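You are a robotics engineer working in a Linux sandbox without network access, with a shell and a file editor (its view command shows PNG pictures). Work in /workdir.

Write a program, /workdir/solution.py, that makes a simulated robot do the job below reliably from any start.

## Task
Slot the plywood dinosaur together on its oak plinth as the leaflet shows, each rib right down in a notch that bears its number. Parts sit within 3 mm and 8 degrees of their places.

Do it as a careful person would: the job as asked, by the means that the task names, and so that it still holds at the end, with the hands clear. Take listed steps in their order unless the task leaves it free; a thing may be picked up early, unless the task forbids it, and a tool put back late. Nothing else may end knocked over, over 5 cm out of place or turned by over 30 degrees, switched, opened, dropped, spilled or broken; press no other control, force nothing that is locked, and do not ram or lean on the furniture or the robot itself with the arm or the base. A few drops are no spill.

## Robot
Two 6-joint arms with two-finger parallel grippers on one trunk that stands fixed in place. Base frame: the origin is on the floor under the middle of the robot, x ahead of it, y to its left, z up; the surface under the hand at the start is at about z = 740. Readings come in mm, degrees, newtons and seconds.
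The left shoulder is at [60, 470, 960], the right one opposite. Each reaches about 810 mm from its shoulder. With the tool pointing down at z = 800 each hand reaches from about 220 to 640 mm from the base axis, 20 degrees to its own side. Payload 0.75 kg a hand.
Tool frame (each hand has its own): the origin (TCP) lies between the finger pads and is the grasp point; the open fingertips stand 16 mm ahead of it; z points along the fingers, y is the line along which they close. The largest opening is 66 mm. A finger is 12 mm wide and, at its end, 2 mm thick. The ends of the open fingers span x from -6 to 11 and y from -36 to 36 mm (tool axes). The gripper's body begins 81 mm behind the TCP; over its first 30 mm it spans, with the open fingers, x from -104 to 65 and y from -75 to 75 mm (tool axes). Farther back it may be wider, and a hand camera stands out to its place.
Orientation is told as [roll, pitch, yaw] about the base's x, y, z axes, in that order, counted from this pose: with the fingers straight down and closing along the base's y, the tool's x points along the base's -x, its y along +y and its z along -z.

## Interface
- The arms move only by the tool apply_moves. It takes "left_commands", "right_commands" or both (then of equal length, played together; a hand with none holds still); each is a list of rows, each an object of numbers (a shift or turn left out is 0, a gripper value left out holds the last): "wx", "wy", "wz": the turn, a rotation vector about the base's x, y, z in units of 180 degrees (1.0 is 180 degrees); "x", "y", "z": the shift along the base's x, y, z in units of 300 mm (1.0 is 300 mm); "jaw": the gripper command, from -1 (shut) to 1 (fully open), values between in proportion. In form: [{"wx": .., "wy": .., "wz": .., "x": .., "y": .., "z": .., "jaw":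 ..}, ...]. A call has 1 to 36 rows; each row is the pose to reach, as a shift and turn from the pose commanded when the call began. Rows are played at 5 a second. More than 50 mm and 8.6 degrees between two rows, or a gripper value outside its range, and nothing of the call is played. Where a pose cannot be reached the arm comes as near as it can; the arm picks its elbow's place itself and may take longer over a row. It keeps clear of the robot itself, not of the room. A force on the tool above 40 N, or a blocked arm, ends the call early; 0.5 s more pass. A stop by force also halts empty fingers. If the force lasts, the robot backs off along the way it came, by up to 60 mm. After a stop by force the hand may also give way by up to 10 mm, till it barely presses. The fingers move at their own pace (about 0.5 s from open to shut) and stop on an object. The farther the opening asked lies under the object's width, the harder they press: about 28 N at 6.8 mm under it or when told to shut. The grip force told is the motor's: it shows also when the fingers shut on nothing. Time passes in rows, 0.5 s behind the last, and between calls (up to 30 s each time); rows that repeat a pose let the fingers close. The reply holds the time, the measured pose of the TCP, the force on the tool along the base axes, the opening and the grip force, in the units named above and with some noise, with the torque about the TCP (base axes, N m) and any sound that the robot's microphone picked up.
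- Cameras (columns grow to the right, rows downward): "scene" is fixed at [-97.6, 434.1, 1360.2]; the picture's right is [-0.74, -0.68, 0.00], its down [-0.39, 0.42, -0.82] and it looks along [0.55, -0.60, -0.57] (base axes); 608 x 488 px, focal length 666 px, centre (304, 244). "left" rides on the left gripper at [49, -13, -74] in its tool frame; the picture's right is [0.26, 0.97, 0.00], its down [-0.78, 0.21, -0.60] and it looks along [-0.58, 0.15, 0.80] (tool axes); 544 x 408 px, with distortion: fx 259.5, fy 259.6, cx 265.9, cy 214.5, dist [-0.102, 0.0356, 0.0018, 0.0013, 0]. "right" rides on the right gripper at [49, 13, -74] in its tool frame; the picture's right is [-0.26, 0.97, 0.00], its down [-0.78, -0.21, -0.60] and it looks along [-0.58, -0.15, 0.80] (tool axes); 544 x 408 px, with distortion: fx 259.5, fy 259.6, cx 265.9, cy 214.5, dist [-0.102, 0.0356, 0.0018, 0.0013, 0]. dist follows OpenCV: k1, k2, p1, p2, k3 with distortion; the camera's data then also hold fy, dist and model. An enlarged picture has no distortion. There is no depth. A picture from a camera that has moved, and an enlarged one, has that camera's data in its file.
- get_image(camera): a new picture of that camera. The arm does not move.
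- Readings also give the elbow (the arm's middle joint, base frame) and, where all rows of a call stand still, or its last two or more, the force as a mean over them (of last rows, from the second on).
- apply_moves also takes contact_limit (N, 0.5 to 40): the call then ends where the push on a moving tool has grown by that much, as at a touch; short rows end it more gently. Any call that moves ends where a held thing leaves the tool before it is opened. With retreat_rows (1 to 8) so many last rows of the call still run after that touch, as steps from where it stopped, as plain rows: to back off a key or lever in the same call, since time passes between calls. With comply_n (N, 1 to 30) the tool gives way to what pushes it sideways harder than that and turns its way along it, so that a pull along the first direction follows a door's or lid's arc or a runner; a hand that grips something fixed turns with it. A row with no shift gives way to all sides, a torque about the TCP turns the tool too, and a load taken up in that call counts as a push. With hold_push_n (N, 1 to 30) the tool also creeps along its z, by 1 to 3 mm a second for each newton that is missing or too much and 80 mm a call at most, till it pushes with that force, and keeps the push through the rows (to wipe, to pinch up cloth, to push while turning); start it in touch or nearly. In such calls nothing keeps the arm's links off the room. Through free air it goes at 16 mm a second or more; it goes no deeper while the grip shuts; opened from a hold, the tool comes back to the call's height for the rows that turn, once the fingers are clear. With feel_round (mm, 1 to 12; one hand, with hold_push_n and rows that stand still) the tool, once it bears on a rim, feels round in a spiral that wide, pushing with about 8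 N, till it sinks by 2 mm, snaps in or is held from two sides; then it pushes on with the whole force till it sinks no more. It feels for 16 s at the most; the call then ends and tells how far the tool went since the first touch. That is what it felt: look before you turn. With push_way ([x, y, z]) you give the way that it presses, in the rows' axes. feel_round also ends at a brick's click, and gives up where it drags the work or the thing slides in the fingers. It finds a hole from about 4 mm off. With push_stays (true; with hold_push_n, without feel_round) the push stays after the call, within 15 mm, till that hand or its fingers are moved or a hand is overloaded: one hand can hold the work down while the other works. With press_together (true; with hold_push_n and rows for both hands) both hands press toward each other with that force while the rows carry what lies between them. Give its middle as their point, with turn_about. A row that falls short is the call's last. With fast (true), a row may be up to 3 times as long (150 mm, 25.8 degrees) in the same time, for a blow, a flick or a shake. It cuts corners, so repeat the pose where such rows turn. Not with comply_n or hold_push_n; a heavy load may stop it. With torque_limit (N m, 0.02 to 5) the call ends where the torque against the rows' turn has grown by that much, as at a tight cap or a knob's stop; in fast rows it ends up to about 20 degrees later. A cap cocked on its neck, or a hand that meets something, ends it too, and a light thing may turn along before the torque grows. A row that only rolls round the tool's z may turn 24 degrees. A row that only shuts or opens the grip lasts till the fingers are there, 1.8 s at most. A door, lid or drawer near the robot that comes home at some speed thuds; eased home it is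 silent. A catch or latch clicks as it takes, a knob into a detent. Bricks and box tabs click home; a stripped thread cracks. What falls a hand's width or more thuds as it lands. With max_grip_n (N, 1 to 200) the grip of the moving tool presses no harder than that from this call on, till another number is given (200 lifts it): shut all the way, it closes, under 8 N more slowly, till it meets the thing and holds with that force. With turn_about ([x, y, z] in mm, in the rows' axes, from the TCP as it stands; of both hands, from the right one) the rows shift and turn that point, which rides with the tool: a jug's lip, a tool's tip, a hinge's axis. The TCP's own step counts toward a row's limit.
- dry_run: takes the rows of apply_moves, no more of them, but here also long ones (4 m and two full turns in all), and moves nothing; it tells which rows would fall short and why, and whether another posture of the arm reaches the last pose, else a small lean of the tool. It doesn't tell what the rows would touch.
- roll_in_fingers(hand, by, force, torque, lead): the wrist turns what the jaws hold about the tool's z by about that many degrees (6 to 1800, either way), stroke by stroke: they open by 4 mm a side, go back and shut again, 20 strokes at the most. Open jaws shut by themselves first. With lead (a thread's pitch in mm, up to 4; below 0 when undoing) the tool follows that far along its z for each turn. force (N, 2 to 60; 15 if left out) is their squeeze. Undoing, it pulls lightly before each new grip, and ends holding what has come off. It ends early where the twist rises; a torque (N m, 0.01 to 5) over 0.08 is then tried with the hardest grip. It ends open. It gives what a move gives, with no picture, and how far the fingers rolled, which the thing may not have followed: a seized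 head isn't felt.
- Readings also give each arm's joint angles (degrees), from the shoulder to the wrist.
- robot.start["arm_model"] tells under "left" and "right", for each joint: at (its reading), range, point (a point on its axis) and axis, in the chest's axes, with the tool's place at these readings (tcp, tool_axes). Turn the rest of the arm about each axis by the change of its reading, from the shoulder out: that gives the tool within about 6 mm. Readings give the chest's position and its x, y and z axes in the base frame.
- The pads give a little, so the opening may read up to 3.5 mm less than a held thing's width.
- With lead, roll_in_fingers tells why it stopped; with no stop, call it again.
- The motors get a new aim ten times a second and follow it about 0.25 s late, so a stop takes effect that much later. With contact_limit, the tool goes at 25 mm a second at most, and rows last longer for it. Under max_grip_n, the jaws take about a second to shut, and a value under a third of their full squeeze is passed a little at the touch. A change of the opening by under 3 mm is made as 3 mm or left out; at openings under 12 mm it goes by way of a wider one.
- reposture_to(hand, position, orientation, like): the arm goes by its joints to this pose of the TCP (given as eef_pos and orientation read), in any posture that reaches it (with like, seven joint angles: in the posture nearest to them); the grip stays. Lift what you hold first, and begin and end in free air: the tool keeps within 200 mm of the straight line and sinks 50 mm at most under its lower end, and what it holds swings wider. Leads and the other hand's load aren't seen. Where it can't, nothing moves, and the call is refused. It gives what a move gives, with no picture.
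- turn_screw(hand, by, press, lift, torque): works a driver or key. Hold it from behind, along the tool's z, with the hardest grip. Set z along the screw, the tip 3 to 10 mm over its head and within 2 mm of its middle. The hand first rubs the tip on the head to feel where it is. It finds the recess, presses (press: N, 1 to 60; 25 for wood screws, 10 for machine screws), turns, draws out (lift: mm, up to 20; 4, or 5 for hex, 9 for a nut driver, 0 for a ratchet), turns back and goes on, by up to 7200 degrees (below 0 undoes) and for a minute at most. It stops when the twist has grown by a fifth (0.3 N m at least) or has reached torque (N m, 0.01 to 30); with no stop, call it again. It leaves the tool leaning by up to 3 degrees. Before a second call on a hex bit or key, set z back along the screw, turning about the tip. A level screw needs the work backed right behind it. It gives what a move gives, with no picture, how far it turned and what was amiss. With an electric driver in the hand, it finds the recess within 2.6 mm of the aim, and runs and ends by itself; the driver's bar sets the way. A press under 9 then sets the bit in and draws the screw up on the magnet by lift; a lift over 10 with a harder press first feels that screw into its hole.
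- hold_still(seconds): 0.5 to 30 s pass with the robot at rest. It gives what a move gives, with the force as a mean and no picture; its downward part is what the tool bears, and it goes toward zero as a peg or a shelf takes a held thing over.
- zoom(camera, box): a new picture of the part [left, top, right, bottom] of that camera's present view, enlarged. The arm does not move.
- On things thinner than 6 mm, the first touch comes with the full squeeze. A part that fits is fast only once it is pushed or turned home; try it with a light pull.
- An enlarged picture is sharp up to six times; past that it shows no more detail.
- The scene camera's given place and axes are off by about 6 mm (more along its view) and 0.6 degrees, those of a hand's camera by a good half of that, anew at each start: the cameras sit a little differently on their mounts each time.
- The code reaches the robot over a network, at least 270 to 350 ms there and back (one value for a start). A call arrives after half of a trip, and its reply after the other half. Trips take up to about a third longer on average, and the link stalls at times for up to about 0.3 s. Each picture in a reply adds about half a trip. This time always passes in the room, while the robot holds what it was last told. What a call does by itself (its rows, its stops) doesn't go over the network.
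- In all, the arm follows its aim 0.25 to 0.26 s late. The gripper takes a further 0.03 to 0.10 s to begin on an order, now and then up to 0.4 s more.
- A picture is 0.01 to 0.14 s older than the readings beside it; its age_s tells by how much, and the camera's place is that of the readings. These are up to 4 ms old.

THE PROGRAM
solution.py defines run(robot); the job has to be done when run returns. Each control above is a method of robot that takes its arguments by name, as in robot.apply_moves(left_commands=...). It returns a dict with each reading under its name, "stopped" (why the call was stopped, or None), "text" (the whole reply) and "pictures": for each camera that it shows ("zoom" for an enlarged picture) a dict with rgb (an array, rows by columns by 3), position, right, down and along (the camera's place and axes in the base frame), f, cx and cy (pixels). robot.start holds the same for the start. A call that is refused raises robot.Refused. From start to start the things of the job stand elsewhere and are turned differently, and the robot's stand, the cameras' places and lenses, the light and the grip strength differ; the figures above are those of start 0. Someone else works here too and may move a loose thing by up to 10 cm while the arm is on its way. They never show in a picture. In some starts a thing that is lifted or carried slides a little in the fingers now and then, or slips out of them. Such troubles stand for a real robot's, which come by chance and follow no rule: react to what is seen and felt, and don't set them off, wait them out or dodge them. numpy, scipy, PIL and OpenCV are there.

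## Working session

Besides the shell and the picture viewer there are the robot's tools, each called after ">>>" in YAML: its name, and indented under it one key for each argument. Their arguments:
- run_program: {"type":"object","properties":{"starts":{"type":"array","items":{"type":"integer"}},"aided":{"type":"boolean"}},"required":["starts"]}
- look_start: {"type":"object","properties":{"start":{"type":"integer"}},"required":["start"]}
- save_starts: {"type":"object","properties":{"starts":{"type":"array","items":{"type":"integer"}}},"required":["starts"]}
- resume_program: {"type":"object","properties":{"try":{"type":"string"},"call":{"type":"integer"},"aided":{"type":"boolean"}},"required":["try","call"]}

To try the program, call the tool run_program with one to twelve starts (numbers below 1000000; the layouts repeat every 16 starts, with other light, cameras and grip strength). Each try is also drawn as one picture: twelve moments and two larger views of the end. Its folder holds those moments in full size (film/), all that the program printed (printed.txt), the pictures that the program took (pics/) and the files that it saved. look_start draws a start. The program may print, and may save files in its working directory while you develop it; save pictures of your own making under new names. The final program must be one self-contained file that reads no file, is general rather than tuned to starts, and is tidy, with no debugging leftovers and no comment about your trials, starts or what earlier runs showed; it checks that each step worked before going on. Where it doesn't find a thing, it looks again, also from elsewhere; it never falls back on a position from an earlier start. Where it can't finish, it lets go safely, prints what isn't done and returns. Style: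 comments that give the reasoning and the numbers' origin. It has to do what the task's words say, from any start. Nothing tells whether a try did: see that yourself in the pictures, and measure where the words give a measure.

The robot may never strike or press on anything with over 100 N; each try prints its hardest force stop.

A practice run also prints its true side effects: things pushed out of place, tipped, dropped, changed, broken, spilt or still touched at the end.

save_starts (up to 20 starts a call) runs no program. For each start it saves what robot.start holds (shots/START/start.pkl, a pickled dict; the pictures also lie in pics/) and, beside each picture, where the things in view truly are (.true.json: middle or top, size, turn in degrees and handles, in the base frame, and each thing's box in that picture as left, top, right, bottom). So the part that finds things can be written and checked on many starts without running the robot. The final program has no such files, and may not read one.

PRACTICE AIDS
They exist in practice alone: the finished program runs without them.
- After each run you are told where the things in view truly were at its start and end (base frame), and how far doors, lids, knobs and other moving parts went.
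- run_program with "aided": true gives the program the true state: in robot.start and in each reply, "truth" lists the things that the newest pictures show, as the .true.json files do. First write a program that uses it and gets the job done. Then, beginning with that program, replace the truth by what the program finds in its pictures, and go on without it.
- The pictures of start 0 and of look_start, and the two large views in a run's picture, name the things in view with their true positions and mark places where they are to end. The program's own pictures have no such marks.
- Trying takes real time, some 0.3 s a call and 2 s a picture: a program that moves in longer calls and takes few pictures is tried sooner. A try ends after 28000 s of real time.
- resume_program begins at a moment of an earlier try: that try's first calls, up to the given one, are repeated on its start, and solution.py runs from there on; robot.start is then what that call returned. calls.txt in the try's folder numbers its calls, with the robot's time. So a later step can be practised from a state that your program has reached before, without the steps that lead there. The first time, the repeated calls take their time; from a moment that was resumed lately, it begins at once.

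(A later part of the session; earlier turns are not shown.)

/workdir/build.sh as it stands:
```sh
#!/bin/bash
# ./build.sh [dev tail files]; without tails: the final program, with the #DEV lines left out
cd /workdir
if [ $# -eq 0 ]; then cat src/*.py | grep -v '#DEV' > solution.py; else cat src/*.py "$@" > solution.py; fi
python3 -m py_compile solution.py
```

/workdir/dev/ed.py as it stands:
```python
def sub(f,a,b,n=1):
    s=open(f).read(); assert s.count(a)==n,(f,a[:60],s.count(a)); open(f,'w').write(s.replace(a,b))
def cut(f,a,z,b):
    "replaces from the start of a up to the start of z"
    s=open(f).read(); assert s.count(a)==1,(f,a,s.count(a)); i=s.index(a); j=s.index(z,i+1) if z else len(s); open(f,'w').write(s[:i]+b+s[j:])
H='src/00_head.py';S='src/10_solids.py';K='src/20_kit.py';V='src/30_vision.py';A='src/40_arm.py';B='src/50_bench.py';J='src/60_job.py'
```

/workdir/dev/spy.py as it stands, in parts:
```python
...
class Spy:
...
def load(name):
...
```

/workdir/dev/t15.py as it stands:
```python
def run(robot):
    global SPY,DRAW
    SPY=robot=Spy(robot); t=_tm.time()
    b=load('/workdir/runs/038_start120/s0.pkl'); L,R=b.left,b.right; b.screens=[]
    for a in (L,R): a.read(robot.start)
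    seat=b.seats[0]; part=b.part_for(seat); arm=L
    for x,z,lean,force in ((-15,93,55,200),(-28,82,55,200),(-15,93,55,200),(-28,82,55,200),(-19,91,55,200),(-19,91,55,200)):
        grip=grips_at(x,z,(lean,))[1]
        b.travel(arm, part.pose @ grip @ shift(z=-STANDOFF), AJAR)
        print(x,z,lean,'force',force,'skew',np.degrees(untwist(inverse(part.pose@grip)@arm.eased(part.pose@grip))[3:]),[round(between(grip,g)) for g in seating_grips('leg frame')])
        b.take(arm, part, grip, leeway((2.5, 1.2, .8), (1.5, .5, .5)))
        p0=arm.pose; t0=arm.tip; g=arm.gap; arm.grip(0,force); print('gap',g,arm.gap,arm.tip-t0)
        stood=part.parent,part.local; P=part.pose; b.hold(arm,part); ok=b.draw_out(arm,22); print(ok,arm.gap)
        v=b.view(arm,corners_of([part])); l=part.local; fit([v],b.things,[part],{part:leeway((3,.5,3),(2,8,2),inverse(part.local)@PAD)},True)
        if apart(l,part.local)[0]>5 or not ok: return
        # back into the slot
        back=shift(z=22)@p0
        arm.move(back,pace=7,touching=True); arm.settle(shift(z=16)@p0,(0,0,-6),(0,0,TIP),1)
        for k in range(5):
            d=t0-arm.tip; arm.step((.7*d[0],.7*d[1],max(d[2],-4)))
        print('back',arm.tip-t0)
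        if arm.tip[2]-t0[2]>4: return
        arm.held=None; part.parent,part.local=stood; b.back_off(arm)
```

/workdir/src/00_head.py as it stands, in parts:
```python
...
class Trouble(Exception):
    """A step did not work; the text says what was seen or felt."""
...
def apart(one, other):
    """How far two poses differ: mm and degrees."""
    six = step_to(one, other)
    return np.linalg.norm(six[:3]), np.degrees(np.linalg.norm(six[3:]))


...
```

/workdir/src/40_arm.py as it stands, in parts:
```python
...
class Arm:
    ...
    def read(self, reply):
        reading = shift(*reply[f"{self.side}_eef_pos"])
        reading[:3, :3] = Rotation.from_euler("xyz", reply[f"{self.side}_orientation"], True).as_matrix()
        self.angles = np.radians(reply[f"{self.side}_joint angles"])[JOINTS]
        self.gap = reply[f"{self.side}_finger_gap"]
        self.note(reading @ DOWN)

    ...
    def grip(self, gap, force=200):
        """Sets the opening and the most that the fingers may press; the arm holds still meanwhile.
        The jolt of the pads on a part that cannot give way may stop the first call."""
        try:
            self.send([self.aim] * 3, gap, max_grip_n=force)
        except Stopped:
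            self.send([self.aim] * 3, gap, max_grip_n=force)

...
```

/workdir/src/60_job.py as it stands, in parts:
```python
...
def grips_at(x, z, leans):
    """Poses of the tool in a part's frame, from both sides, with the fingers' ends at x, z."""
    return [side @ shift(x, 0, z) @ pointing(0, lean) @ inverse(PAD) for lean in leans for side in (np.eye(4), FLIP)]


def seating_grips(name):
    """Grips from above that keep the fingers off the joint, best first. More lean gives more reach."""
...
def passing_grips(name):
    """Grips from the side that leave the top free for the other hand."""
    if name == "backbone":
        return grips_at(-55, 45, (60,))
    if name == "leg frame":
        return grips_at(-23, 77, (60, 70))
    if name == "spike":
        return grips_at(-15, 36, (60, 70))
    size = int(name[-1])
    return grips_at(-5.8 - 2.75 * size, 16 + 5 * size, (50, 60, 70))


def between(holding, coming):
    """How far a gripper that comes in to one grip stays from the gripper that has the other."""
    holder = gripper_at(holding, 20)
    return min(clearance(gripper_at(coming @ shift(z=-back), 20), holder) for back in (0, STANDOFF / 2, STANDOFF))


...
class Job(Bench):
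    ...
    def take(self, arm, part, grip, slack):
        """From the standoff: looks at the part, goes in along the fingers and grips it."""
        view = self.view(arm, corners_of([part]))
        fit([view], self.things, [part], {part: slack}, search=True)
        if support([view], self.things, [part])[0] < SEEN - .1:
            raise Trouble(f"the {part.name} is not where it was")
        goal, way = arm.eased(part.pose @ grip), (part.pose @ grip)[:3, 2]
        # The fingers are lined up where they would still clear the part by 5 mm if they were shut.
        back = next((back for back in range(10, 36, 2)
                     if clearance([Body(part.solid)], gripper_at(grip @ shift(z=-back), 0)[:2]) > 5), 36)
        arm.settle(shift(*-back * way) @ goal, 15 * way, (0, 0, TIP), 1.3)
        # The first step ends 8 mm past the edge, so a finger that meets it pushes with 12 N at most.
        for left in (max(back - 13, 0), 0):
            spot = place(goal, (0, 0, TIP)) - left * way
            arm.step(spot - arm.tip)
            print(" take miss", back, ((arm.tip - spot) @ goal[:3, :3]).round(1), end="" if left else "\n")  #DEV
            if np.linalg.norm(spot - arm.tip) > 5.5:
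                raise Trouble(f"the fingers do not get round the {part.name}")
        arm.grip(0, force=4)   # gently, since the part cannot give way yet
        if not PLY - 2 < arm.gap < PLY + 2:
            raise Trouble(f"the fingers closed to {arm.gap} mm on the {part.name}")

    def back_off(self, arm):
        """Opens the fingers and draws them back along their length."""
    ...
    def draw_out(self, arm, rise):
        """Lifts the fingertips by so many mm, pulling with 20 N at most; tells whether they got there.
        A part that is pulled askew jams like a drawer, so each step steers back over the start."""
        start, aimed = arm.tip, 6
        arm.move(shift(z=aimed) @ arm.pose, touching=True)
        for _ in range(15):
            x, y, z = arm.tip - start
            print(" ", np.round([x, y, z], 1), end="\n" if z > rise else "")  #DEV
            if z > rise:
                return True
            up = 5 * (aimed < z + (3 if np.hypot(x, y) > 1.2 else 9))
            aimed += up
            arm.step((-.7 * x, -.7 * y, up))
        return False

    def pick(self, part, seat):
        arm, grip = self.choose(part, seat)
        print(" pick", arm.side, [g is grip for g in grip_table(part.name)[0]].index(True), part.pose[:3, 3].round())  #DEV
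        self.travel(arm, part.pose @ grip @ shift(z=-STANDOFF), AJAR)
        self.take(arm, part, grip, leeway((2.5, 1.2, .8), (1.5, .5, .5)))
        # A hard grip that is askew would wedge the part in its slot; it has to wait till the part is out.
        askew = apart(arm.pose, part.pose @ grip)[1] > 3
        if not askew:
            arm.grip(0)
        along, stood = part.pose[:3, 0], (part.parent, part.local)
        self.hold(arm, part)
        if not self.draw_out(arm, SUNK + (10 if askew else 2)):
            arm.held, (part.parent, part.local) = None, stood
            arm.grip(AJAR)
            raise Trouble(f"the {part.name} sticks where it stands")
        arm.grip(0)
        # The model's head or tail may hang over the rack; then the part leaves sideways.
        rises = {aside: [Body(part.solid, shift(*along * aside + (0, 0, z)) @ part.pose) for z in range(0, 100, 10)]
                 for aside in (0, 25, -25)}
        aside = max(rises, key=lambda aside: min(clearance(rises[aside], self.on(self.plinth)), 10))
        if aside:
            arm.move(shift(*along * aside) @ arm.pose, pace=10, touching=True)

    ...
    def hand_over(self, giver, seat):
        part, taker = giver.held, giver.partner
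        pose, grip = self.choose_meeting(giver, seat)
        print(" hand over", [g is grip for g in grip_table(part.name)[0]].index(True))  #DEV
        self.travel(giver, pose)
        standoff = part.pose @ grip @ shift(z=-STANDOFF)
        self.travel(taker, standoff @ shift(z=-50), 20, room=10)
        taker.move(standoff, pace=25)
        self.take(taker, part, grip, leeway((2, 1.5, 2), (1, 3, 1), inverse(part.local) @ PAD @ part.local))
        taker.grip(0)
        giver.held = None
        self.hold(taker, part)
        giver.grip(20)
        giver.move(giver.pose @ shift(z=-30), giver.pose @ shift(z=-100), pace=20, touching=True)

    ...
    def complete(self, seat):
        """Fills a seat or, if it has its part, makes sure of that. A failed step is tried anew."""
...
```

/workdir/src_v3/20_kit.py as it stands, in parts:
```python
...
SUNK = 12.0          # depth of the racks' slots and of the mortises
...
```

>>> resume_program:
  try: "038_start120"
  call: 48
  aided: true

```text
start 120: the program ran to its end; ended at 195 s after 30 calls; force stops 0; side effects: wd legs0 is still touched; picture: runs/040_start120/film.png
truly, at the start (base frame, mm): oak plinth middle [429.0, -284.0, 751.0], turned -71.0 degrees; leg frame middle [635.0, 55.0, 796.0], turned 0.0 degrees; leg frame middle [635.0, -595.0, 796.0], turned 0.0 degrees; dinosaur backbone middle [615.0, -279.0, 785.0], turned -90.0 degrees; size one rib middle [425.0, 55.0, 778.0], turned 0.0 degrees; size two rib middle [395.0, -595.0, 783.0], turned 0.0 degrees; size three rib middle [515.0, 55.0, 787.0], turned 0.0 degrees; size four rib middle [485.0, -595.0, 792.0], turned 0.0 degrees; size five rib middle [485.0, 55.0, 796.0], turned 0.0 degrees; size six rib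 middle [605.0, -595.0, 801.0], turned 0.0 degrees; size seven rib middle [575.0, 55.0, 805.0], turned 0.0 degrees; size seven rib middle [545.0, -595.0, 805.0], turned 0.0 degrees; size six rib middle [605.0, 55.0, 801.0], turned 0.0 degrees; size five rib middle [575.0, -595.0, 796.0], turned 0.0 degrees; size four rib middle [545.0, 55.0, 792.0], turned 0.0 degrees; size three rib middle [515.0, -595.0, 787.0], turned 0.0 degrees
truly, at the end (base frame, mm): oak plinth middle [429.0, -284.0, 751.0], turned -71.0 degrees; leg frame middle [644.0, 55.0, 808.0], turned 7.0 degrees; leg frame middle [635.0, -595.0, 796.0], turned 0.0 degrees; dinosaur backbone middle [615.0, -279.0, 785.0], turned -90.0 degrees; size one rib middle [425.0, 55.0, 778.0], turned 0.0 degrees; size two rib middle [395.0, -595.0, 783.0], turned 0.0 degrees; size three rib middle [515.0, 55.0, 787.0], turned 0.0 degrees; size four rib middle [485.0, -595.0, 792.0], turned 0.0 degrees; size five rib middle [485.0, 55.0, 796.0], turned 0.0 degrees; size six rib middle [605.0, -595.0, 801.0], turned 0.0 degrees; size seven rib middle [575.0, 55.0, 805.0], turned 0.0 degrees; size seven rib middle [545.0, -595.0, 805.0], turned 0.0 degrees; size six rib middle [605.0, 55.0, 801.0], turned 0.0 degrees; size five rib middle [575.0, -595.0, 796.0], turned 0.0 degrees; size four rib middle [545.0, 55.0, 792.0], turned 0.0 degrees; size three rib middle [515.0, -595.0, 787.0], turned 0.0 degrees
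-15 93 55 force 200 skew [-8.06 -1.86  0.  ] [-21, -4, -18, -33, -3, -33, 15, -33]
  fit1@50 take S | leg frame d=[-0.4  0.2  0.1] [-0.  0.  0.] sup 0.95/94
 6.0 2.5 1.3 take miss 16 [ 1.  -0.6 -0.2] take miss 16 [-0.5  0.8 -0.5]
gap 6.5 6.5 [ 0.05 -0.12  0.02]
  [-0.8 -1.4  0.9]  [-0.9 -1.5  1.4]  [-1.  -1.2  1.8]  [-1.  -1.1  2.1]  [-1.1 -1.3  2.5]  [-0.9 -0.6  3. ]  [0.5 0.6 6.7]  [0.3 0.9 7.8]  [ 1.   0.9 13.2]  [ 2.8  1.5 18.6]  [ 3.6  1.4 26. ]
True 4.9
  fit2@69 run S | leg frame d=[ 0.2 -0.4  0. ] [-0.2 -0.5  0. ] sup 0.96/90
 2.3 1.0 1.0back [ 1.94  0.03 12.57]
```

```bash
cd /workdir; sed -i 's/for x,z,lean,force in .*/for x,z,lean,force in ((-27,83,55,200),):/' dev/t15.py; sed -i 's/        if apart(l,part.local)\[0\]>5 or not ok: return/        return/' dev/t15.py; ./build.sh dev/spy.py dev/t15.py
```

```text
(no output)
```

>>> resume_program:
  try: "038_start120"
  call: 48

```text
start 120: the program ran to its end; ended at 179 s after 19 calls; force stops 0; side effects: wd legs0 is still touched; picture: runs/041_start120/film.png
truly, at the start (base frame, mm): oak plinth middle [429.0, -284.0, 751.0], turned -71.0 degrees; leg frame middle [635.0, 55.0, 796.0], turned 0.0 degrees; leg frame middle [635.0, -595.0, 796.0], turned 0.0 degrees; dinosaur backbone middle [615.0, -279.0, 785.0], turned -90.0 degrees; size one rib middle [425.0, 55.0, 778.0], turned 0.0 degrees; size two rib middle [395.0, -595.0, 783.0], turned 0.0 degrees; size three rib middle [515.0, 55.0, 787.0], turned 0.0 degrees; size four rib middle [485.0, -595.0, 792.0], turned 0.0 degrees; size five rib middle [485.0, 55.0, 796.0], turned 0.0 degrees; size six rib middle [605.0, -595.0, 801.0], turned 0.0 degrees; size seven rib middle [575.0, 55.0, 805.0], turned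 0.0 degrees; size seven rib middle [545.0, -595.0, 805.0], turned 0.0 degrees; size six rib middle [605.0, 55.0, 801.0], turned 0.0 degrees; size five rib middle [575.0, -595.0, 796.0], turned 0.0 degrees; size four rib middle [545.0, 55.0, 792.0], turned 0.0 degrees; size three rib middle [515.0, -595.0, 787.0], turned 0.0 degrees
truly, at the end (base frame, mm): oak plinth middle [429.0, -284.0, 751.0], turned -71.0 degrees; leg frame middle [643.0, 56.0, 823.0], turned 6.0 degrees; leg frame middle [635.0, -595.0, 796.0], turned 0.0 degrees; dinosaur backbone middle [615.0, -279.0, 785.0], turned -90.0 degrees; size one rib middle [425.0, 55.0, 778.0], turned 0.0 degrees; size two rib middle [395.0, -595.0, 783.0], turned 0.0 degrees; size three rib middle [515.0, 55.0, 787.0], turned 0.0 degrees; size four rib middle [485.0, -595.0, 792.0], turned 0.0 degrees; size five rib middle [485.0, 55.0, 796.0], turned 0.0 degrees; size six rib middle [605.0, -595.0, 801.0], turned 0.0 degrees; size seven rib middle [575.0, 55.0, 805.0], turned 0.0 degrees; size seven rib middle [545.0, -595.0, 805.0], turned 0.0 degrees; size six rib middle [605.0, 55.0, 801.0], turned 0.0 degrees; size five rib middle [575.0, -595.0, 796.0], turned 0.0 degrees; size four rib middle [545.0, 55.0, 792.0], turned 0.0 degrees; size three rib middle [515.0, -595.0, 787.0], turned 0.0 degrees
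-27 83 55 force 200 skew [-7.41 -1.41 -0.01] [-21, -3, -19, -20, 3, -31, 21, -29]
  fit1@50 take S | leg frame d=[-0.6  0.2 -0. ] [-0. -0. -0.] sup 0.93/101
 6.1 2.6 1.7 take miss 14 [-0.5 -0.2 -0.3] take miss 14 [ 0.3  0.3 -0.2]
gap 6.0 6.0 [ 0.05  0.02 -0.01]
  [-1.2 -1.3  2.9]  [-1.2 -1.6  3.6]  [-1.5 -1.6  5.4]  [-1.6 -1.6  8. ]  [-0.1 -1.2 12.6]  [-0.1 -0.5 13.7]  [-0.7 -0.2 14.4]  [ 2.4  2.2 20.8]  [ 3.3  2.1 28.5]
True 5.3
  fit2@67 run S | leg frame d=[ 0.1  1.2 -0.4] [ 0.7 -0.5 -0.3] sup 0.93/100
```

```bash
cd /workdir; cat > /tmp/e.py <<'EOF'
exec(open('dev/ed.py').read())
sub(J,'''        return grips_at(-23, 77, (60, 70))''','''        # Only 7 mm in from the edge: the far slot may ask for skew, and a deep grip would twist the leg tight.
        return grips_at(-29, 76, (60, 70))''')
sub(J,'''        # A hard grip that is askew would wedge the part in its slot; it has to wait till the part is out.
        askew = apart(arm.pose, part.pose @ grip)[1] > 3
        if not askew:
            arm.grip(0)
''','')
sub(J,'''        if not self.draw_out(arm, SUNK + (10 if askew else 2)):
''','''        if not self.draw_out(arm, SUNK + 4):
''')
sub(J,'''            raise Trouble(f"the {part.name} sticks where it stands")
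        arm.grip(0)
''','''            raise Trouble(f"the {part.name} sticks where it stands")
''')
sub(J,'''            raise Trouble(f"the fingers closed to {arm.gap} mm on the {part.name}")
''','''            raise Trouble(f"the fingers closed to {arm.gap} mm on the {part.name}")
        arm.grip(0)
''')
sub(J,'''        taker.grip(0)
        giver.held = None''','''        giver.held = None''')
sub(J,"        for _ in range(15):\n            x, y, z = arm.tip","        for _ in range(20):\n            x, y, z = arm.tip")
EOF
python3 /tmp/e.py; cat > dev/t15.py <<'EOF'
def run(robot):
    global SPY,DRAW
    SPY=robot=Spy(robot); t=_tm.time()
    b=load('/workdir/runs/038_start120/s0.pkl'); L,R=b.left,b.right; b.screens=[]
    for a in (L,R): a.read(robot.start)
    print([[round(between(g,h)) for h in seating_grips('leg frame')] for g in passing_grips('leg frame')])
    for seat in b.seats[:4]: b.complete(seat)
EOF
./build.sh dev/spy.py dev/t15.py
```

```text
(no output)
```

>>> resume_program:
  try: "038_start120"
  call: 48

```text
start 120: the program ran to its end; ended at 493 s after 171 calls; force stops 0; side effects: none; picture: runs/042_start120/film.png
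truly, at the start (base frame, mm): oak plinth middle [429.0, -284.0, 751.0], turned -71.0 degrees; leg frame middle [635.0, 55.0, 796.0], turned 0.0 degrees; leg frame middle [635.0, -595.0, 796.0], turned 0.0 degrees; dinosaur backbone middle [615.0, -279.0, 785.0], turned -90.0 degrees; size one rib middle [425.0, 55.0, 778.0], turned 0.0 degrees; size two rib middle [395.0, -595.0, 783.0], turned 0.0 degrees; size three rib middle [515.0, 55.0, 787.0], turned 0.0 degrees; size four rib middle [485.0, -595.0, 792.0], turned 0.0 degrees; size five rib middle [485.0, 55.0, 796.0], turned 0.0 degrees; size six rib middle [605.0, -595.0, 801.0], turned 0.0 degrees; size seven rib middle [575.0, 55.0, 805.0], turned 0.0 degrees; size seven rib middle [545.0, -595.0, 805.0], turned 0.0 degrees; size six rib middle [605.0, 55.0, 801.0], turned 0.0 degrees; size five rib middle [575.0, -595.0, 796.0], turned 0.0 degrees; size four rib middle [545.0, 55.0, 792.0], turned 0.0 degrees; size three rib middle [515.0, -595.0, 787.0], turned 0.0 degrees
truly, at the end (base frame, mm): oak plinth middle [429.0, -284.0, 751.0], turned -71.0 degrees; leg frame middle [408.0, -222.0, 800.0], turned 109.0 degrees; leg frame middle [450.0, -347.0, 800.0], turned 109.0 degrees; dinosaur backbone middle [432.0, -294.0, 843.0], turned -71.0 degrees; size one rib middle [383.0, -150.0, 840.0], turned -71.0 degrees; size two rib middle [395.0, -595.0, 783.0], turned 0.0 degrees; size three rib middle [515.0, 55.0, 787.0], turned 0.0 degrees; size four rib middle [485.0, -595.0, 792.0], turned 0.0 degrees; size five rib middle [485.0, 55.0, 796.0], turned 0.0 degrees; size six rib middle [605.0, -595.0, 801.0], turned 0.0 degrees; size seven rib middle [575.0, 55.0, 805.0], turned 0.0 degrees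; size seven rib middle [545.0, -595.0, 805.0], turned 0.0 degrees; size six rib middle [605.0, 55.0, 801.0], turned 0.0 degrees; size five rib middle [575.0, -595.0, 796.0], turned 0.0 degrees; size four rib middle [545.0, 55.0, 792.0], turned 0.0 degrees; size three rib middle [515.0, -595.0, 787.0], turned 0.0 degrees
  0.1  0.1] [ 0. -0.  0.] sup 0.90/122
  weakest 0.90
 1.3 1.4 0.5  [-0.4 -0.3 11.6]  [-0.3 -0.3  7.6]  [-0.5 -0.4  4.1]  [-0.1 -0.3  0. ] debt 0.7 [-0.1  0.3  0.2]
  fit18@154 check_model | plinth d=[-0.1  0.1 -0.4] [-0.   0.1 -0. ] sup 0.95/250
  weakest 0.92
  fit19@154 check_seat | leg frame d=[-0.1  0.   0.1] [ 0.   0.1 -0. ] sup 0.97/116
  sits 0.7 mm 0.7 deg
 pick right 3 [ 617. -274.  745.]
  fit20@156 take S | backbone d=[-0.8  0.1 -0. ] [-0.1 -0.1 -0. ] sup 0.90/191
 2.3 0.7 take miss 36 [1.3 1.3 2. ] take miss 36 [1.  1.3 1.4]
  [0.3 0.  1.6]  [0.3 0.1 7.6]  [ 0.5  0.5 12.9]  [ 1.6  1.3 20.4]
  fit21@169 check_model | plinth d=[-0.1 -0.4  0. ] [-0.  -0.  -0.1] sup 0.72/118
  weakest 0.78
  fit22@173 inspect S | backbone d=[-0.2  0.1  0.3] [-0.   0.2  0. ] sup 0.88/392
  fit23@173 inspect | backbone d=[-0.5 -0.4 -1.1] [-0.3 -0.1 -0.2] |  d=[ 0.9 -0.3 -0.1] [0.  0.1 0. ] sup 0.89/477 0.79/154
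  fit24@175 insert | backbone d=[-0.1  0.1  0.1] [ 0.  -0.  -0.1] sup 0.73/71
  fit25@175 check_model | plinth d=[0.4 0.2 0.4] [0. 0. 0.] sup 0.71/178
  weakest 0.78
 1.2 0.3  [-0.2 -0.6 21.9]  [-0.1  0.3 18.2]  [-0.2  0.2 13.2]  [-0.3  0.2  9.6]  [-0.1  0.2  6.2]  [-0.1 -0.2  1.9]  [-0.2 -0.   0. ] debt -0.2 [-0.1  0.   0.3]
  fit26@188 check_model | plinth d=[-0.8 -0.  -0. ] [ 0.  -0.1 -0. ] sup 0.73/307
  weakest 0.74
  fit27@188 check_seat | backbone d=[0.2 0.3 0.1] [ 0.3 -0.1  0. ] sup 0.79/112
  sits 0.2 mm 0.6 deg
 pick right 0 [430.  53. 745.]
  fit28@191 take S | rib 1 d=[-0.2  0.2 -0.1] [-0.1 -0.  -0.1] sup 0.83/47
 1.0 take miss 22 [3.1 2.2 1.4] take miss 22 [-0.3 -1.2  0.1]
  [-0.7 -0.3  3. ]  [-0.5  0.6  8.8]  [-0.5  1.1 13.3]  [-0.7  1.  17.7]
  fit29@202 check_model | plinth d=[ 0.2 -0.  -0.5] [-0. -0. -0.] sup 0.94/677
  weakest 0.91
  fit30@205 inspect S | rib 1 d=[ 2.1 -0.4  0.1] [-0.1  0.  -0.1] sup 0.99/103
  fit31@205 inspect | rib 1 d=[ 0.1  0.8 -0.8] [ 0.6  0.2 -0.3] |  d=[ 0.9 -0.2 -0.5] [-0.1  0.1  0.1] sup 1.00/181 0.85/154
  fit32@207 insert | rib 1 d=[-0.1 -0.  -0. ] [-0.1  0.1  0.2] sup 0.85/53
  fit33@207 check_model | plinth d=[0.2 0.2 0.2] [0.  0.1 0. ] sup 0.86/358
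  weakest 0.87
 0.9  [-0.7  0.6 22.3]  [-0.9  0.5 18.1]  [-0.4  1.  15.5]  [-0.6  0.4 10. ]  [ 0.7 -0.2  5.8]  [ 0.3 -0.2  1.7]  [ 0.5 -0.5  0.7] debt -0.2 [0.4 0.1 0.4]
  fit34@219 check_model | plinth d=[ 0.1 -0.5 -0. ] [-0.  -0.1  0. ] sup 0.85/334
  weakest 0.84
  fit35@219 check_seat | rib 1 d=[-0.   0.3 -0.3] [ 0.2 -0.7 -0.3] sup 1.00/49
  sits 0.5 mm 0.8 deg
```

```bash
cd /workdir; ls; ls src dev; wc -l src/*; cat build.sh; cat dev/full.py; cat dev/spy.py; cat dev/t15.py
```

```text
__pycache__
build.sh
dev
dump.py
mont.py
pics
runs
shots
solution.py
src
src_v1
src_v2
src_v3
start0
dev:
an1.py
an10.py
an11.py
an12.py
an13.py
an14.py
an15.py
an16.py
an17.py
an18.py
an19.py
an2.py
an20.py
an21.py
an22.py
an3.py
an4.py
an5.py
an6.py
an7.py
an8.py
an9.py
base0.py
base1.py
bb.pkl
cal.pkl
ed.py
full.py
layouts.pkl
off.py
plan0.py
plan1.py
plan2.py
plan3.py
plan4.py
plan5.py
plan6.py
rl.py
scan.py
shapes0.py
spy.py
t1.py
t10.py
t11.py
t12.py
t13.py
t14.py
t15.py
t2.py
t3.py
t4.py
t5.py
t6.py
t7.py
t8.py
t9.py
vis1.py

src:
00_head.py
10_solids.py
20_kit.py
30_vision.py
40_arm.py
50_bench.py
60_job.py
  102 src/00_head.py
  132 src/10_solids.py
   84 src/20_kit.py
  254 src/30_vision.py
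  332 src/40_arm.py
  253 src/50_bench.py
  539 src/60_job.py
 1696 total
#!/bin/bash
# ./build.sh [dev tail files]; without tails: the final program, with the #DEV lines left out
cd /workdir
if [ $# -eq 0 ]; then cat src/*.py | grep -v '#DEV' > solution.py; else cat src/*.py "$@" > solution.py; fi
python3 -m py_compile solution.py
def run(robot):
    global SPY,REC
    SPY=robot=Spy(robot); t=_tm.time(); REC=True
    out=_sys.stdout; _sys.stdout=open('log.txt','w',buffering=1); k=-1
    b=Job(robot)
    try:
        b.prepare()
        print('survey',robot.n,'calls',robot.t,'s; real',_tm.time()-t,''.join(p.name[-1] for p in b.parts),show_pose(b.plinth.pose))
        b.shots=[]; b.sightings=[]; save(b,'s0.pkl'); print('saved 0 at',robot.n)
        for k,seat in enumerate(b.seats):
            print('=== seat',k,seat.name); b.complete(seat); save(b,'s%d.pkl'%(k+1)); print('saved',k+1,'at',robot.n,'t',robot.t)
        print('=== review'); b.review(); b.leave(); msg='done'
    except Exception as e:
        _tb.print_exc(file=_sys.stdout); msg='TROUBLE seat %d: %r'%(k,e); save(b,'fail.pkl')
        robot.hold_still(seconds=2)
        for c,box in (('left',[0,0,544,408]),('right',[0,0,544,408]),('scene',[0,0,608,488])): robot.zoom(camera=c,box=box)
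    _pk.dump(robot.log,open('replies.pkl','wb'))
    print(msg,'at',robot.n); _sys.stdout=out; print(msg[:150],'at',robot.n,'real %.0f'%(_tm.time()-t))

# ================= DEV ONLY =================
import pickle as _pk, time as _tm, os as _os, sys as _sys, traceback as _tb
np.set_printoptions(precision=2,suppress=True,linewidth=200)
class Spy:
    def __init__(s,robot,n=0):
        s.r=robot; s.start=robot.start; s.Refused=robot.Refused; s.n=n; s.t=robot.start.get('t',0); s.last=robot.start; s.z=0; s.log=[]
    def __getattr__(s,k):
        if k.startswith('__'): raise AttributeError(k)
        f=getattr(s.r,k)
        def g(**kw):
            r=f(**kw); s.n+=1; s.t=r.get('t',s.t)
            if 't' in r and 'left_force' in r: s.last=r
            if k=='zoom': s.z+=1
            s.log.append((s.n,k,{a:b for a,b in r.items() if a not in ('pictures','text') and (a!='truth' or k=='zoom')}))
            if r.get('stopped'): print('   !! stopped:',r['stopped'])
            for key in r:
                if 'leant' in key or 'out of reach' in key: print('   !!',s.n,key,r[key])
            if 'sound' in r['text'] or 'heard' in r['text']: print('   !! ',[l for l in r['text'].split('\n') if 'sound' in l or 'heard' in l])
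            return r
        return g
    def __getstate__(s): return dict(n=s.n)
    def __setstate__(s,d): s.__dict__.update(d)
SPY=None; DRAW=False; REC=False; _k=[0]
_vi=View.__init__
def _init(s,*a): _vi(s,*a); s.index=SPY.z-1 if SPY else None; s.tag=TAG
View.__init__=_init; TAG=_os.urandom(4).hex()
def overlay(view,scene,bodies,k=2):
    im=cv2.resize(np.uint8(view.rgb),None,fx=k,fy=k,interpolation=cv2.INTER_CUBIC)
    for e in visible_edges([view],scene,bodies,.06):
        ok=e.matches(1)[1][:,0]>.15
        for u,c,o in zip((e.pixels+.5)*k-.5,e.clear,ok):
            cv2.circle(im,(int(u[0]*16),int(u[1]*16)),9*k,((0,255,0) if o else (255,0,0)) if c else (0,160,255),-1,cv2.LINE_AA,4)
    return im
def snap(name,view,scene,bodies,k=1):
    cv2.imwrite('o%03d_%s.jpg'%(SPY.n if SPY else 0,name.replace(' ','')),overlay(view,scene,bodies,k)[...,::-1],[cv2.IMWRITE_JPEG_QUALITY,92])
_fit=fit
def fit(views,scene,bodies,free,search=False):
    who=_sys._getframe(1).f_code.co_name
    if REC and who!='sight': save((views,scene,bodies,free,search),'fits/%03d_%s.pkl'%(_k[0]+1,who),False)
    t=_tm.time(); b0={b:b.local for b in free}; g=_fit(views,scene,bodies,free,search); _k[0]+=1
    s='  fit%d@%d %s%s'%(_k[0],SPY.n if SPY else 0,who,' S' if search else '')
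    for b in list(free)[:1 if who=='check_model' else 2]:
        d=untwist(inverse(b0[b])@b.local); s+=' | %s d=%s %s'%(b.name,d[:3].round(1),np.degrees(d[3:]).round(1))
    s+=' sup '+' '.join('%.2f/%d'%support([v],scene,bodies) for v in views)
    if who!='sight': print(s)
    if DRAW:
        for i,v in enumerate(views): snap('f%d_%d_%s'%(_k[0],i,list(free)[0].name),v,scene,bodies)
    return g
def _named():
    d={k:v for k,v in globals().items() if isinstance(v,(Board,Lump)) or (isinstance(v,type) and v.__module__==Board.__module__)}
    d.update({'S'+k:v for k,v in SHAPES.items()}); d.update({'F%d'%i:v for i,v in enumerate(FINGER)}); d.update({'G%d'%i:v for i,v in enumerate(GRIPPER)}); d['SPY']=SPY
    return d
def save(obj,name,rgb=True):
    _os.makedirs(_os.path.dirname(name) or '.',exist_ok=True)
    ids={id(v):k for k,v in _named().items() if v is not None}
    class P(_pk.Pickler):
        def persistent_id(s,o): return ids.get(id(o))
        def reducer_override(s,o):
            if isinstance(o,View):
                st=dict(vars(o)); st['rgb']=np.uint8(st['rgb']) if rgb else None; return (object.__new__,(View,),st)
            if type(o).__module__==Board.__module__ and not isinstance(o,(type,BaseException)): return (object.__new__,(type(o),),vars(o))
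            return NotImplemented
    with open(name,'wb') as f: P(f).dump((SPY.n if SPY else 0,obj))
def load(name):
    d=_named()
    class U(_pk.Unpickler):
        def persistent_load(s,k): return d.get(k)
    n,obj=U(open(name,'rb')).load()
    if SPY: SPY.n=n
    import gc
    for o in (obj[0] if '/fits/' in name else gc.get_objects()):
        if isinstance(o,View):
            if o.rgb is None:
                import glob
                o.rgb=cv2.imread(sorted(glob.glob(_os.path.dirname(_os.path.dirname(name))+'/pics/*zoom.png'),key=lambda f:int(f.split('/')[-1].split('_')[0]))[o.index])[...,::-1]
            o.rgb=np.float32(o.rgb)
    return obj
def show_pose(M): return '%s %s'%(M[:3,3].round(1),np.degrees(untwist(M)[3:]).round(1))
def run(robot):
    global SPY,DRAW
    SPY=robot=Spy(robot); t=_tm.time()
    b=load('/workdir/runs/038_start120/s0.pkl'); L,R=b.left,b.right; b.screens=[]
    for a in (L,R): a.read(robot.start)
    print([[round(between(g,h)) for h in seating_grips('leg frame')] for g in passing_grips('leg frame')])
    for seat in b.seats[:4]: b.complete(seat)
```

```bash
cd /workdir; cat src/00_head.py src/10_solids.py src/20_kit.py
```

```text
"""Slots the plywood dinosaur together on its oak plinth, in the leaflet's order.

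Lengths are in mm and poses are 4 x 4 matrices.
"""
import collections
import copy
import functools
import itertools

import cv2
import numpy as np
from scipy.optimize import least_squares, linear_sum_assignment
from scipy.spatial import ConvexHull
from scipy.spatial.transform import Rotation


class Trouble(Exception):
    """A step did not work; the text says what was seen or felt."""


# ---------------------------------------------------------------- poses

def twist(six):
    """The pose made of a shift and a rotation vector."""
    pose = np.eye(4)
    pose[:3, :3] = cv2.Rodrigues(np.array(six[3:], float))[0]
    pose[:3, 3] = six[:3]
    return pose


def untwist(pose):
    return np.r_[pose[:3, 3], Rotation.from_matrix(pose[:3, :3]).as_rotvec()]


def shift(x=0.0, y=0.0, z=0.0):
    return twist([x, y, z, 0, 0, 0])


def turn(x=0.0, y=0.0, z=0.0):
    """A turn about the origin, as a rotation vector in degrees."""
    return twist(np.radians([0, 0, 0, x, y, z]))


def frame(origin, axes):
    """The pose with the given origin and (rounded) x, y and z axes."""
    u, _, v = np.linalg.svd(np.array(axes, float).T)
    pose = shift(*origin)
    pose[:3, :3] = u @ v
    return pose


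def inverse(pose):
    back = np.eye(4)
    back[:3, :3] = pose[:3, :3].T
    back[:3, 3] = -pose[:3, 3] @ pose[:3, :3]
    return back


def place(pose, points):
    return np.asarray(points, float) @ pose[:3, :3].T + pose[:3, 3]


def step_to(goal, pose):
    """The shift and turn, along the outer axes, that take pose to goal."""
    return np.r_[goal[:3, 3] - pose[:3, 3], untwist(goal @ inverse(pose))[3:]]


def stepped(pose, six):
    return shift(*(pose[:3, 3] + six[:3])) @ twist(np.r_[0, 0, 0, six[3:]]) @ shift(*-pose[:3, 3]) @ pose


def apart(one, other):
    """How far two poses differ: mm and degrees."""
    six = step_to(one, other)
    return np.linalg.norm(six[:3]), np.degrees(np.linalg.norm(six[3:]))


def line(start, end, mm, degrees):
    """Poses from start (left out) to end, at most so many mm and degrees apart."""
    count = int(np.ceil(max(np.max(np.divide(apart(start, end), (mm, degrees))), 1)))
    six = step_to(end, start)
    return [stepped(start, six * (k + 1) / count) for k in range(count)]


def passing(corners):
    """Poses along straight lines through the corners, close enough to show up what is in the way."""
    return [pose for start, end in zip(corners, corners[1:]) for pose in line(start, end, 40, 20)]


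def heading(pose):
    """The direction of a pose's x axis over the table, in degrees."""
    return np.degrees(np.arctan2(pose[1, 0], pose[0, 0]))


def leeway(mm, degrees, pivot=np.eye(4)):
    """How a body may be off: standard deviations along and about the axes of a pivot in it,
    as a matrix that turns unit errors into twists of the body."""
    axes = pivot[:3, :3]
    carry = np.block([[axes, np.cross(pivot[:3, 3], axes.T).T], [np.zeros((3, 3)), axes]])
    return carry * np.r_[np.broadcast_to(mm, 3), np.radians(np.broadcast_to(degrees, 3))]


# ---------------------------------------------------------------- solids and bodies

BACKDROP, FACE, CUT, STAINED, HOLE, OAK, OAK_SIDE, RIM, BLACK = range(9)
# How the materials look beside the grey table, measured in hand camera pictures as logarithms:
# brightness, red over green, green over blue. Differences of these ignore light and colour cast.
LOOKS = np.array([[0, 0, 0], [-.2, .17, .36], [.15, .16, .34], [-.7, .18, .15], [-1.2, .18, .2],
                  [-.2, .28, .34], [-.8, .27, .32], [-.3, .16, .32], [-1.2, 0, 0]])


def dotted(segments, pitch):
    """Points along straight edges, and the edges' directions there."""
    points, tangents = [], []
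    for start, end in segments:
        length = np.linalg.norm(end - start)
        count = max(1, round(length / pitch))
        points += [start + (end - start) * (k + .5) / count for k in range(count)]
        tangents += [(end - start) / length] * count
    return np.array(points), np.array(tangents)


class Board:
    """A board cut to an outline. It stands in the x-z plane, or lies flat with its top at z = 0."""

    def __init__(self, outline, thickness, flat=False, holes=(), face=FACE, side=CUT, pitch=2.0):
        self.axes = np.eye(3) if flat else np.array([[1., 0, 0], [0, 0, -1], [0, 1, 0]])
        low, high = (-thickness, 0) if flat else (-thickness / 2, thickness / 2)
        self.outline, self.face, self.side = np.array(outline, float), face, side
        self.sides = np.roll(self.outline, -1, 0) - self.outline
        self.holes = np.array(holes, float).reshape(-1, 2, 2)
        self.box = np.array([[*self.outline.min(0), low], [*self.outline.max(0), high]])
        rings = [np.c_[self.outline, np.full(len(self.outline), level)] for level in (low, high)]
        rings += [np.array([(a, b, high), (c, b, high), (c, d, high), (a, d, high)])
                  for (a, b), (c, d) in self.holes]
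        rings = [ring @ self.axes.T for ring in rings]
        self.corners = np.vstack(rings[:2])
        segments = [pair for ring in rings for pair in zip(ring, np.roll(ring, -1, 0))]
        self.points, self.tangents = dotted(segments + list(zip(*rings[:2])), pitch)
        self.skin = np.vstack([self.corners, self.points])

    def outside(self, points):
        """About how far points lie outside (below zero: inside)."""
        points = points @ self.axes
        beyond = np.maximum(self.box[0] - points, points - self.box[1])
        far = beyond.max(1)
        near = np.flatnonzero(far < 15)
        away = points[near, None, :2] - self.outline
        share = np.clip((away * self.sides).sum(2) / (self.sides ** 2).sum(1), 0, 1)
        rim = np.linalg.norm(away - share[..., None] * self.sides, axis=2).min(1)
        # A point is within the outline if an odd number of sides pass on its right.
        share = away[..., 1] / (self.sides[:, 1] + 1e-12)
        inside = ((share >= 0) & (share < 1) & (away[..., 0] < share * self.sides[:, 0])).sum(1) % 2 == 1
        far[near] = np.maximum(np.where(inside, -rim, rim), beyond[near, 2])
        return far

    def cast(self, origin, rays):
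        """Where rays from the origin first hit: depth (in ray lengths), facet and material."""
        depth, facet, material = np.full(len(rays), np.inf), *np.zeros((2, len(rays)), int)
        origin, rays = origin @ self.axes, rays @ self.axes + 1e-12
        slabs = (self.box[:, None] - origin) / rays
        enter, leave = np.maximum(slabs.min(0), 0), slabs.max(0)
        near = np.flatnonzero(enter.max(1) < leave.min(1))
        rays, enter, leave = rays[near], enter[near, 2:], leave[near, 2:]
        away = self.outline - origin[:2]
        slant = rays[:, :1] * self.sides[:, 1] - rays[:, 1:2] * self.sides[:, 0] + 1e-12
        reach = (away[:, 0] * self.sides[:, 1] - away[:, 1] * self.sides[:, 0]) / slant
        share = (away[:, 0] * rays[:, 1:2] - away[:, 1] * rays[:, :1]) / slant
        crossed = (share >= 0) & (share < 1)
        # An odd number of crossings before the ray enters the board's plane: it lands on the face.
        on_face = (crossed & (reach < enter)).sum(1) % 2 == 1
        reach = np.where(crossed & (reach >= enter) & (reach < leave), reach, np.inf)
        spot = (origin[:2] + enter * rays[:, :2])[:, None]
        in_hole = ((spot > self.holes[:, 0]) & (spot < self.holes[:, 1])).all(2).any(1)
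        depth[near] = np.where(on_face, enter[:, 0], reach.min(1))
        facet[near] = np.where(on_face, -1, reach.argmin(1))
        material[near] = np.where(on_face, np.where(in_hole, HOLE, self.face), self.side)
        return depth, facet, material


class Lump:
    """A convex piece of a black gripper. Only the edges listed are known well enough to be fitted."""

    def __init__(self, corners, edges=()):
        self.corners = np.array(corners, float)
        self.planes = np.unique(ConvexHull(self.corners).equations.round(6), axis=0)
        self.points, self.tangents = (dotted(self.corners[list(edges)], 1.0) if edges
                                      else np.zeros((2, 0, 3)))
        self.skin = np.vstack([self.corners, dotted(itertools.combinations(self.corners, 2), 15)[0]])

    def outside(self, points):
        """About how far points lie outside (below zero: inside)."""
        return (points @ self.planes[:, :3].T + self.planes[:, 3]).max(-1)

    def cast(self, origin, rays):
        slant = rays @ self.planes[:, :3].T + 1e-12
        reach = -(self.planes[:, :3] @ origin + self.planes[:, 3]) / slant
        enter = np.where(slant < 0, reach, -np.inf).max(1)
        leave = np.where(slant > 0, reach, np.inf).min(1)
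        depth = np.where((enter < leave) & (enter > 0), enter, np.inf)
        return depth, np.zeros(len(rays), int), np.full(len(rays), BLACK)


class Body:
    """A solid (or a bare frame) with its pose in its parent; without a parent, in the room."""

    def __init__(self, solid=None, local=np.eye(4), parent=None, name=""):
        self.solid, self.local, self.parent, self.name = solid, local, parent, name

    @property
    def pose(self):
        return self.local if self.parent is None else self.parent.pose @ self.local

    def rides_on(self, other):
        return self is other or (self.parent is not None and self.parent.rides_on(other))

    def hang_on(self, parent):
        """Changes the parent without moving."""
        self.local = self.pose if parent is None else inverse(parent.pose) @ self.pose
        self.parent = parent


def corners_of(bodies):
    return np.vstack([place(body.pose, body.solid.corners) for body in bodies])


def clearance(bodies, others):
    """About how far some bodies stay from others (below zero: they collide)."""
    if not others:
        return np.inf
    points = np.vstack([place(body.pose, body.solid.skin) for body in others])
    return min(body.solid.outside(place(inverse(body.pose), points)).min() for body in bodies)


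# ---------------------------------------------------------------- the kit, as measured in close-ups

PLY = 6.0            # thickness of every part
SLOT = 3.3           # half the width of every slot and notch
LEG_PITCH = 66.0     # mortises, and the notches under the backbone, from the middle
SUNK = 12.0          # depth of the racks' slots and of the mortises
FLIP = turn(z=180)   # all parts but the backbone look the same when turned round
RACK_SLOTS = np.arange(-120, 121, 30)
SLOTS = [shift(x, 0, -SUNK) @ turn(z=90) for x in RACK_SLOTS]   # how the parts stand in a rack
# The backbone's notches from head to tail, for ribs 1 to 7, ribs 7 to 1 and the two spikes.
NOTCHES = np.r_[np.arange(-143, 144, 22), 169, 195]
RISE = [29, 34, 41, 49.4, 57.4, 63.75, 67.1]
FLOORS = np.r_[RISE, RISE[::-1], 23.8, 21.4]
TOOTH = 11.0         # height of the teeth over the notches' floors


def mirrored(half):
    return [*half, *[(-x, z) for x, z in half[::-1] if x > 0]]


def oblong(x, y):
    return [(-x, -y), (x, -y), (x, y), (-x, y)]


def rib_outline(size):
    width, slot, crest = 16 + 5 * size, 18 + 6 * size, 23 + 3 * size
    neck, plate = slot + 14, 9.5 + size / 2
    return mirrored([(0, neck + crest), (plate, neck + .66 * crest), (plate, neck + .36 * crest), (7, neck),
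                     (.55 * width, neck - 4), (.9 * width, 19 + 5 * size), (width, 9 + 3 * size),
                     (.62 * width + 7.1, 0), (.62 * width - 1.4, 0), (.65 * width - 1.5, 2 + 3 * size),
                     (.43 * width, 5 + 5 * size), (5.4, slot - 13), (SLOT, slot - 10), (SLOT, slot)])


def backbone_outline():
    def notch(at, floor, fore, aft, way):
        return [(at - 6, fore), (at - SLOT, fore - 3 * way), (at - SLOT, floor),
                (at + SLOT, floor), (at + SLOT, aft - 3 * way), (at + 6, aft)]

    def back(at):
        return np.interp(at, np.r_[-166, NOTCHES, 212], np.r_[34.5, FLOORS + TOOTH, 30])

    points = [(-217.5, 21), (-200.8, 34.5), (-182.8, 39), (-166.3, 34.5)]
    for at, floor in zip(NOTCHES, FLOORS):
        points += notch(at, floor, back(at - 6), back(at + 6), 1)
    points += [(212, 30), (236, 37.5), (216, 15.3), (192, 7), (169, 8.7), (143, 11.3), (121, 14), (99, 17)]
    belly = [(77, 20.5), *notch(LEG_PITCH, 34, 23.3, 21.7, -1)[::-1], (55, 24.5), (33, 28.2), (11, 30)]
    points += mirrored(belly) + [(-99, 17), (-121, 14), (-143, 11.3), (-166.8, 8.3)]
    return points + [(-178.8, 2.5), (-208.8, .5), (-211.5, 7), (-195.5, 11.3), (-215.5, 12.3)]


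SHAPES = {f"rib {size}": Board(rib_outline(size), PLY) for size in range(1, 8)}
SHAPES["leg frame"] = Board(mirrored([(SLOT, 88), (SLOT, 97), (5.8, 100), (20, 100), (34, 86), (40, 58), (38, 12),
                                      (37, 0), (21, 0), (20, 12), (22, 48), (14, 66), (0, 70)]), PLY)
SHAPES["spike"] = Board(mirrored([(8, 38), (27.7, 62), (15, 22), (15, 0), (5.4, 0), (5.4, 9), (SLOT, 12), (SLOT, 22)]),
                        PLY)
BACKBONE = Board(backbone_outline(), PLY)
PLINTH = Board(mirrored([(148, -60), (160, -48), (160, 48), (148, 60)]), 22, True,
               [((x - 3.5, y - 9.5), (x + 3.5, y + 9.5)) for x, y in oblong(LEG_PITCH, 29)], OAK, OAK_SIDE, 3)
RACK = Board(oblong(140, 55), 18, True, [((x - 3.4, -46), (x + 3.4, 46)) for x in RACK_SLOTS], STAINED, RIM, 3)
STAND = Board(oblong(85, 25), 6, True, (), STAINED, RIM, 3)
UPRIGHT = Board([(-24, 0), (24, 0), (16, 45), (-16, 45)], PLY, face=STAINED)

# The gripper in its tool frame. A finger is given for y > 0, with its pad at y = 0.
TIP = 16.0
PAD = shift(3.6, 0, TIP)   # midway between the fingers' ends


def sections(*levels):
    """The corners of oblong cross sections, each given as z, its range of x and its range of y."""
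    return [(x, y, z) for z, across, thick in levels for y in thick for x in across]


FINGER = [Lump(sections((TIP, (-1.36, 8.65), (0, 1.56)), (-14, (-11.8, 14.6), (2.85, 15.1))),
               [(0, 1), (2, 3), (0, 2), (1, 3), (0, 4), (1, 5), (2, 6), (3, 7)]),
          Lump(sections((-14, (-11.8, 14.6), (2.85, 15.1)), (-33, (-20, 18.5), (4.5, 23.5)))),
          Lump(sections((-33, (-20, 18.5), (4.5, 23.5)), (-50, (-29, 27), (6.5, 26)), (-75, (-22, 18), (7, 26))))]
GRIPPER = [Lump(sections((near, across, (-half, half)), (far, across, (-half, half))))
           for near, far, across, half in ((-75, -102, (-26, 18), 75),      # rail
                                           (-75, -96, (18, 65), 25),        # camera
                                           (-95, -142, (-120, -26), 25),    # housing opposite the camera
                                           (-102, -230, (-42, 25), 38))]    # wrist
LIMB = Lump(sections((0, (-40, 40), (-40, 40)), (300, (-40, 40), (-40, 40))))   # forearm or upper arm, along z
```

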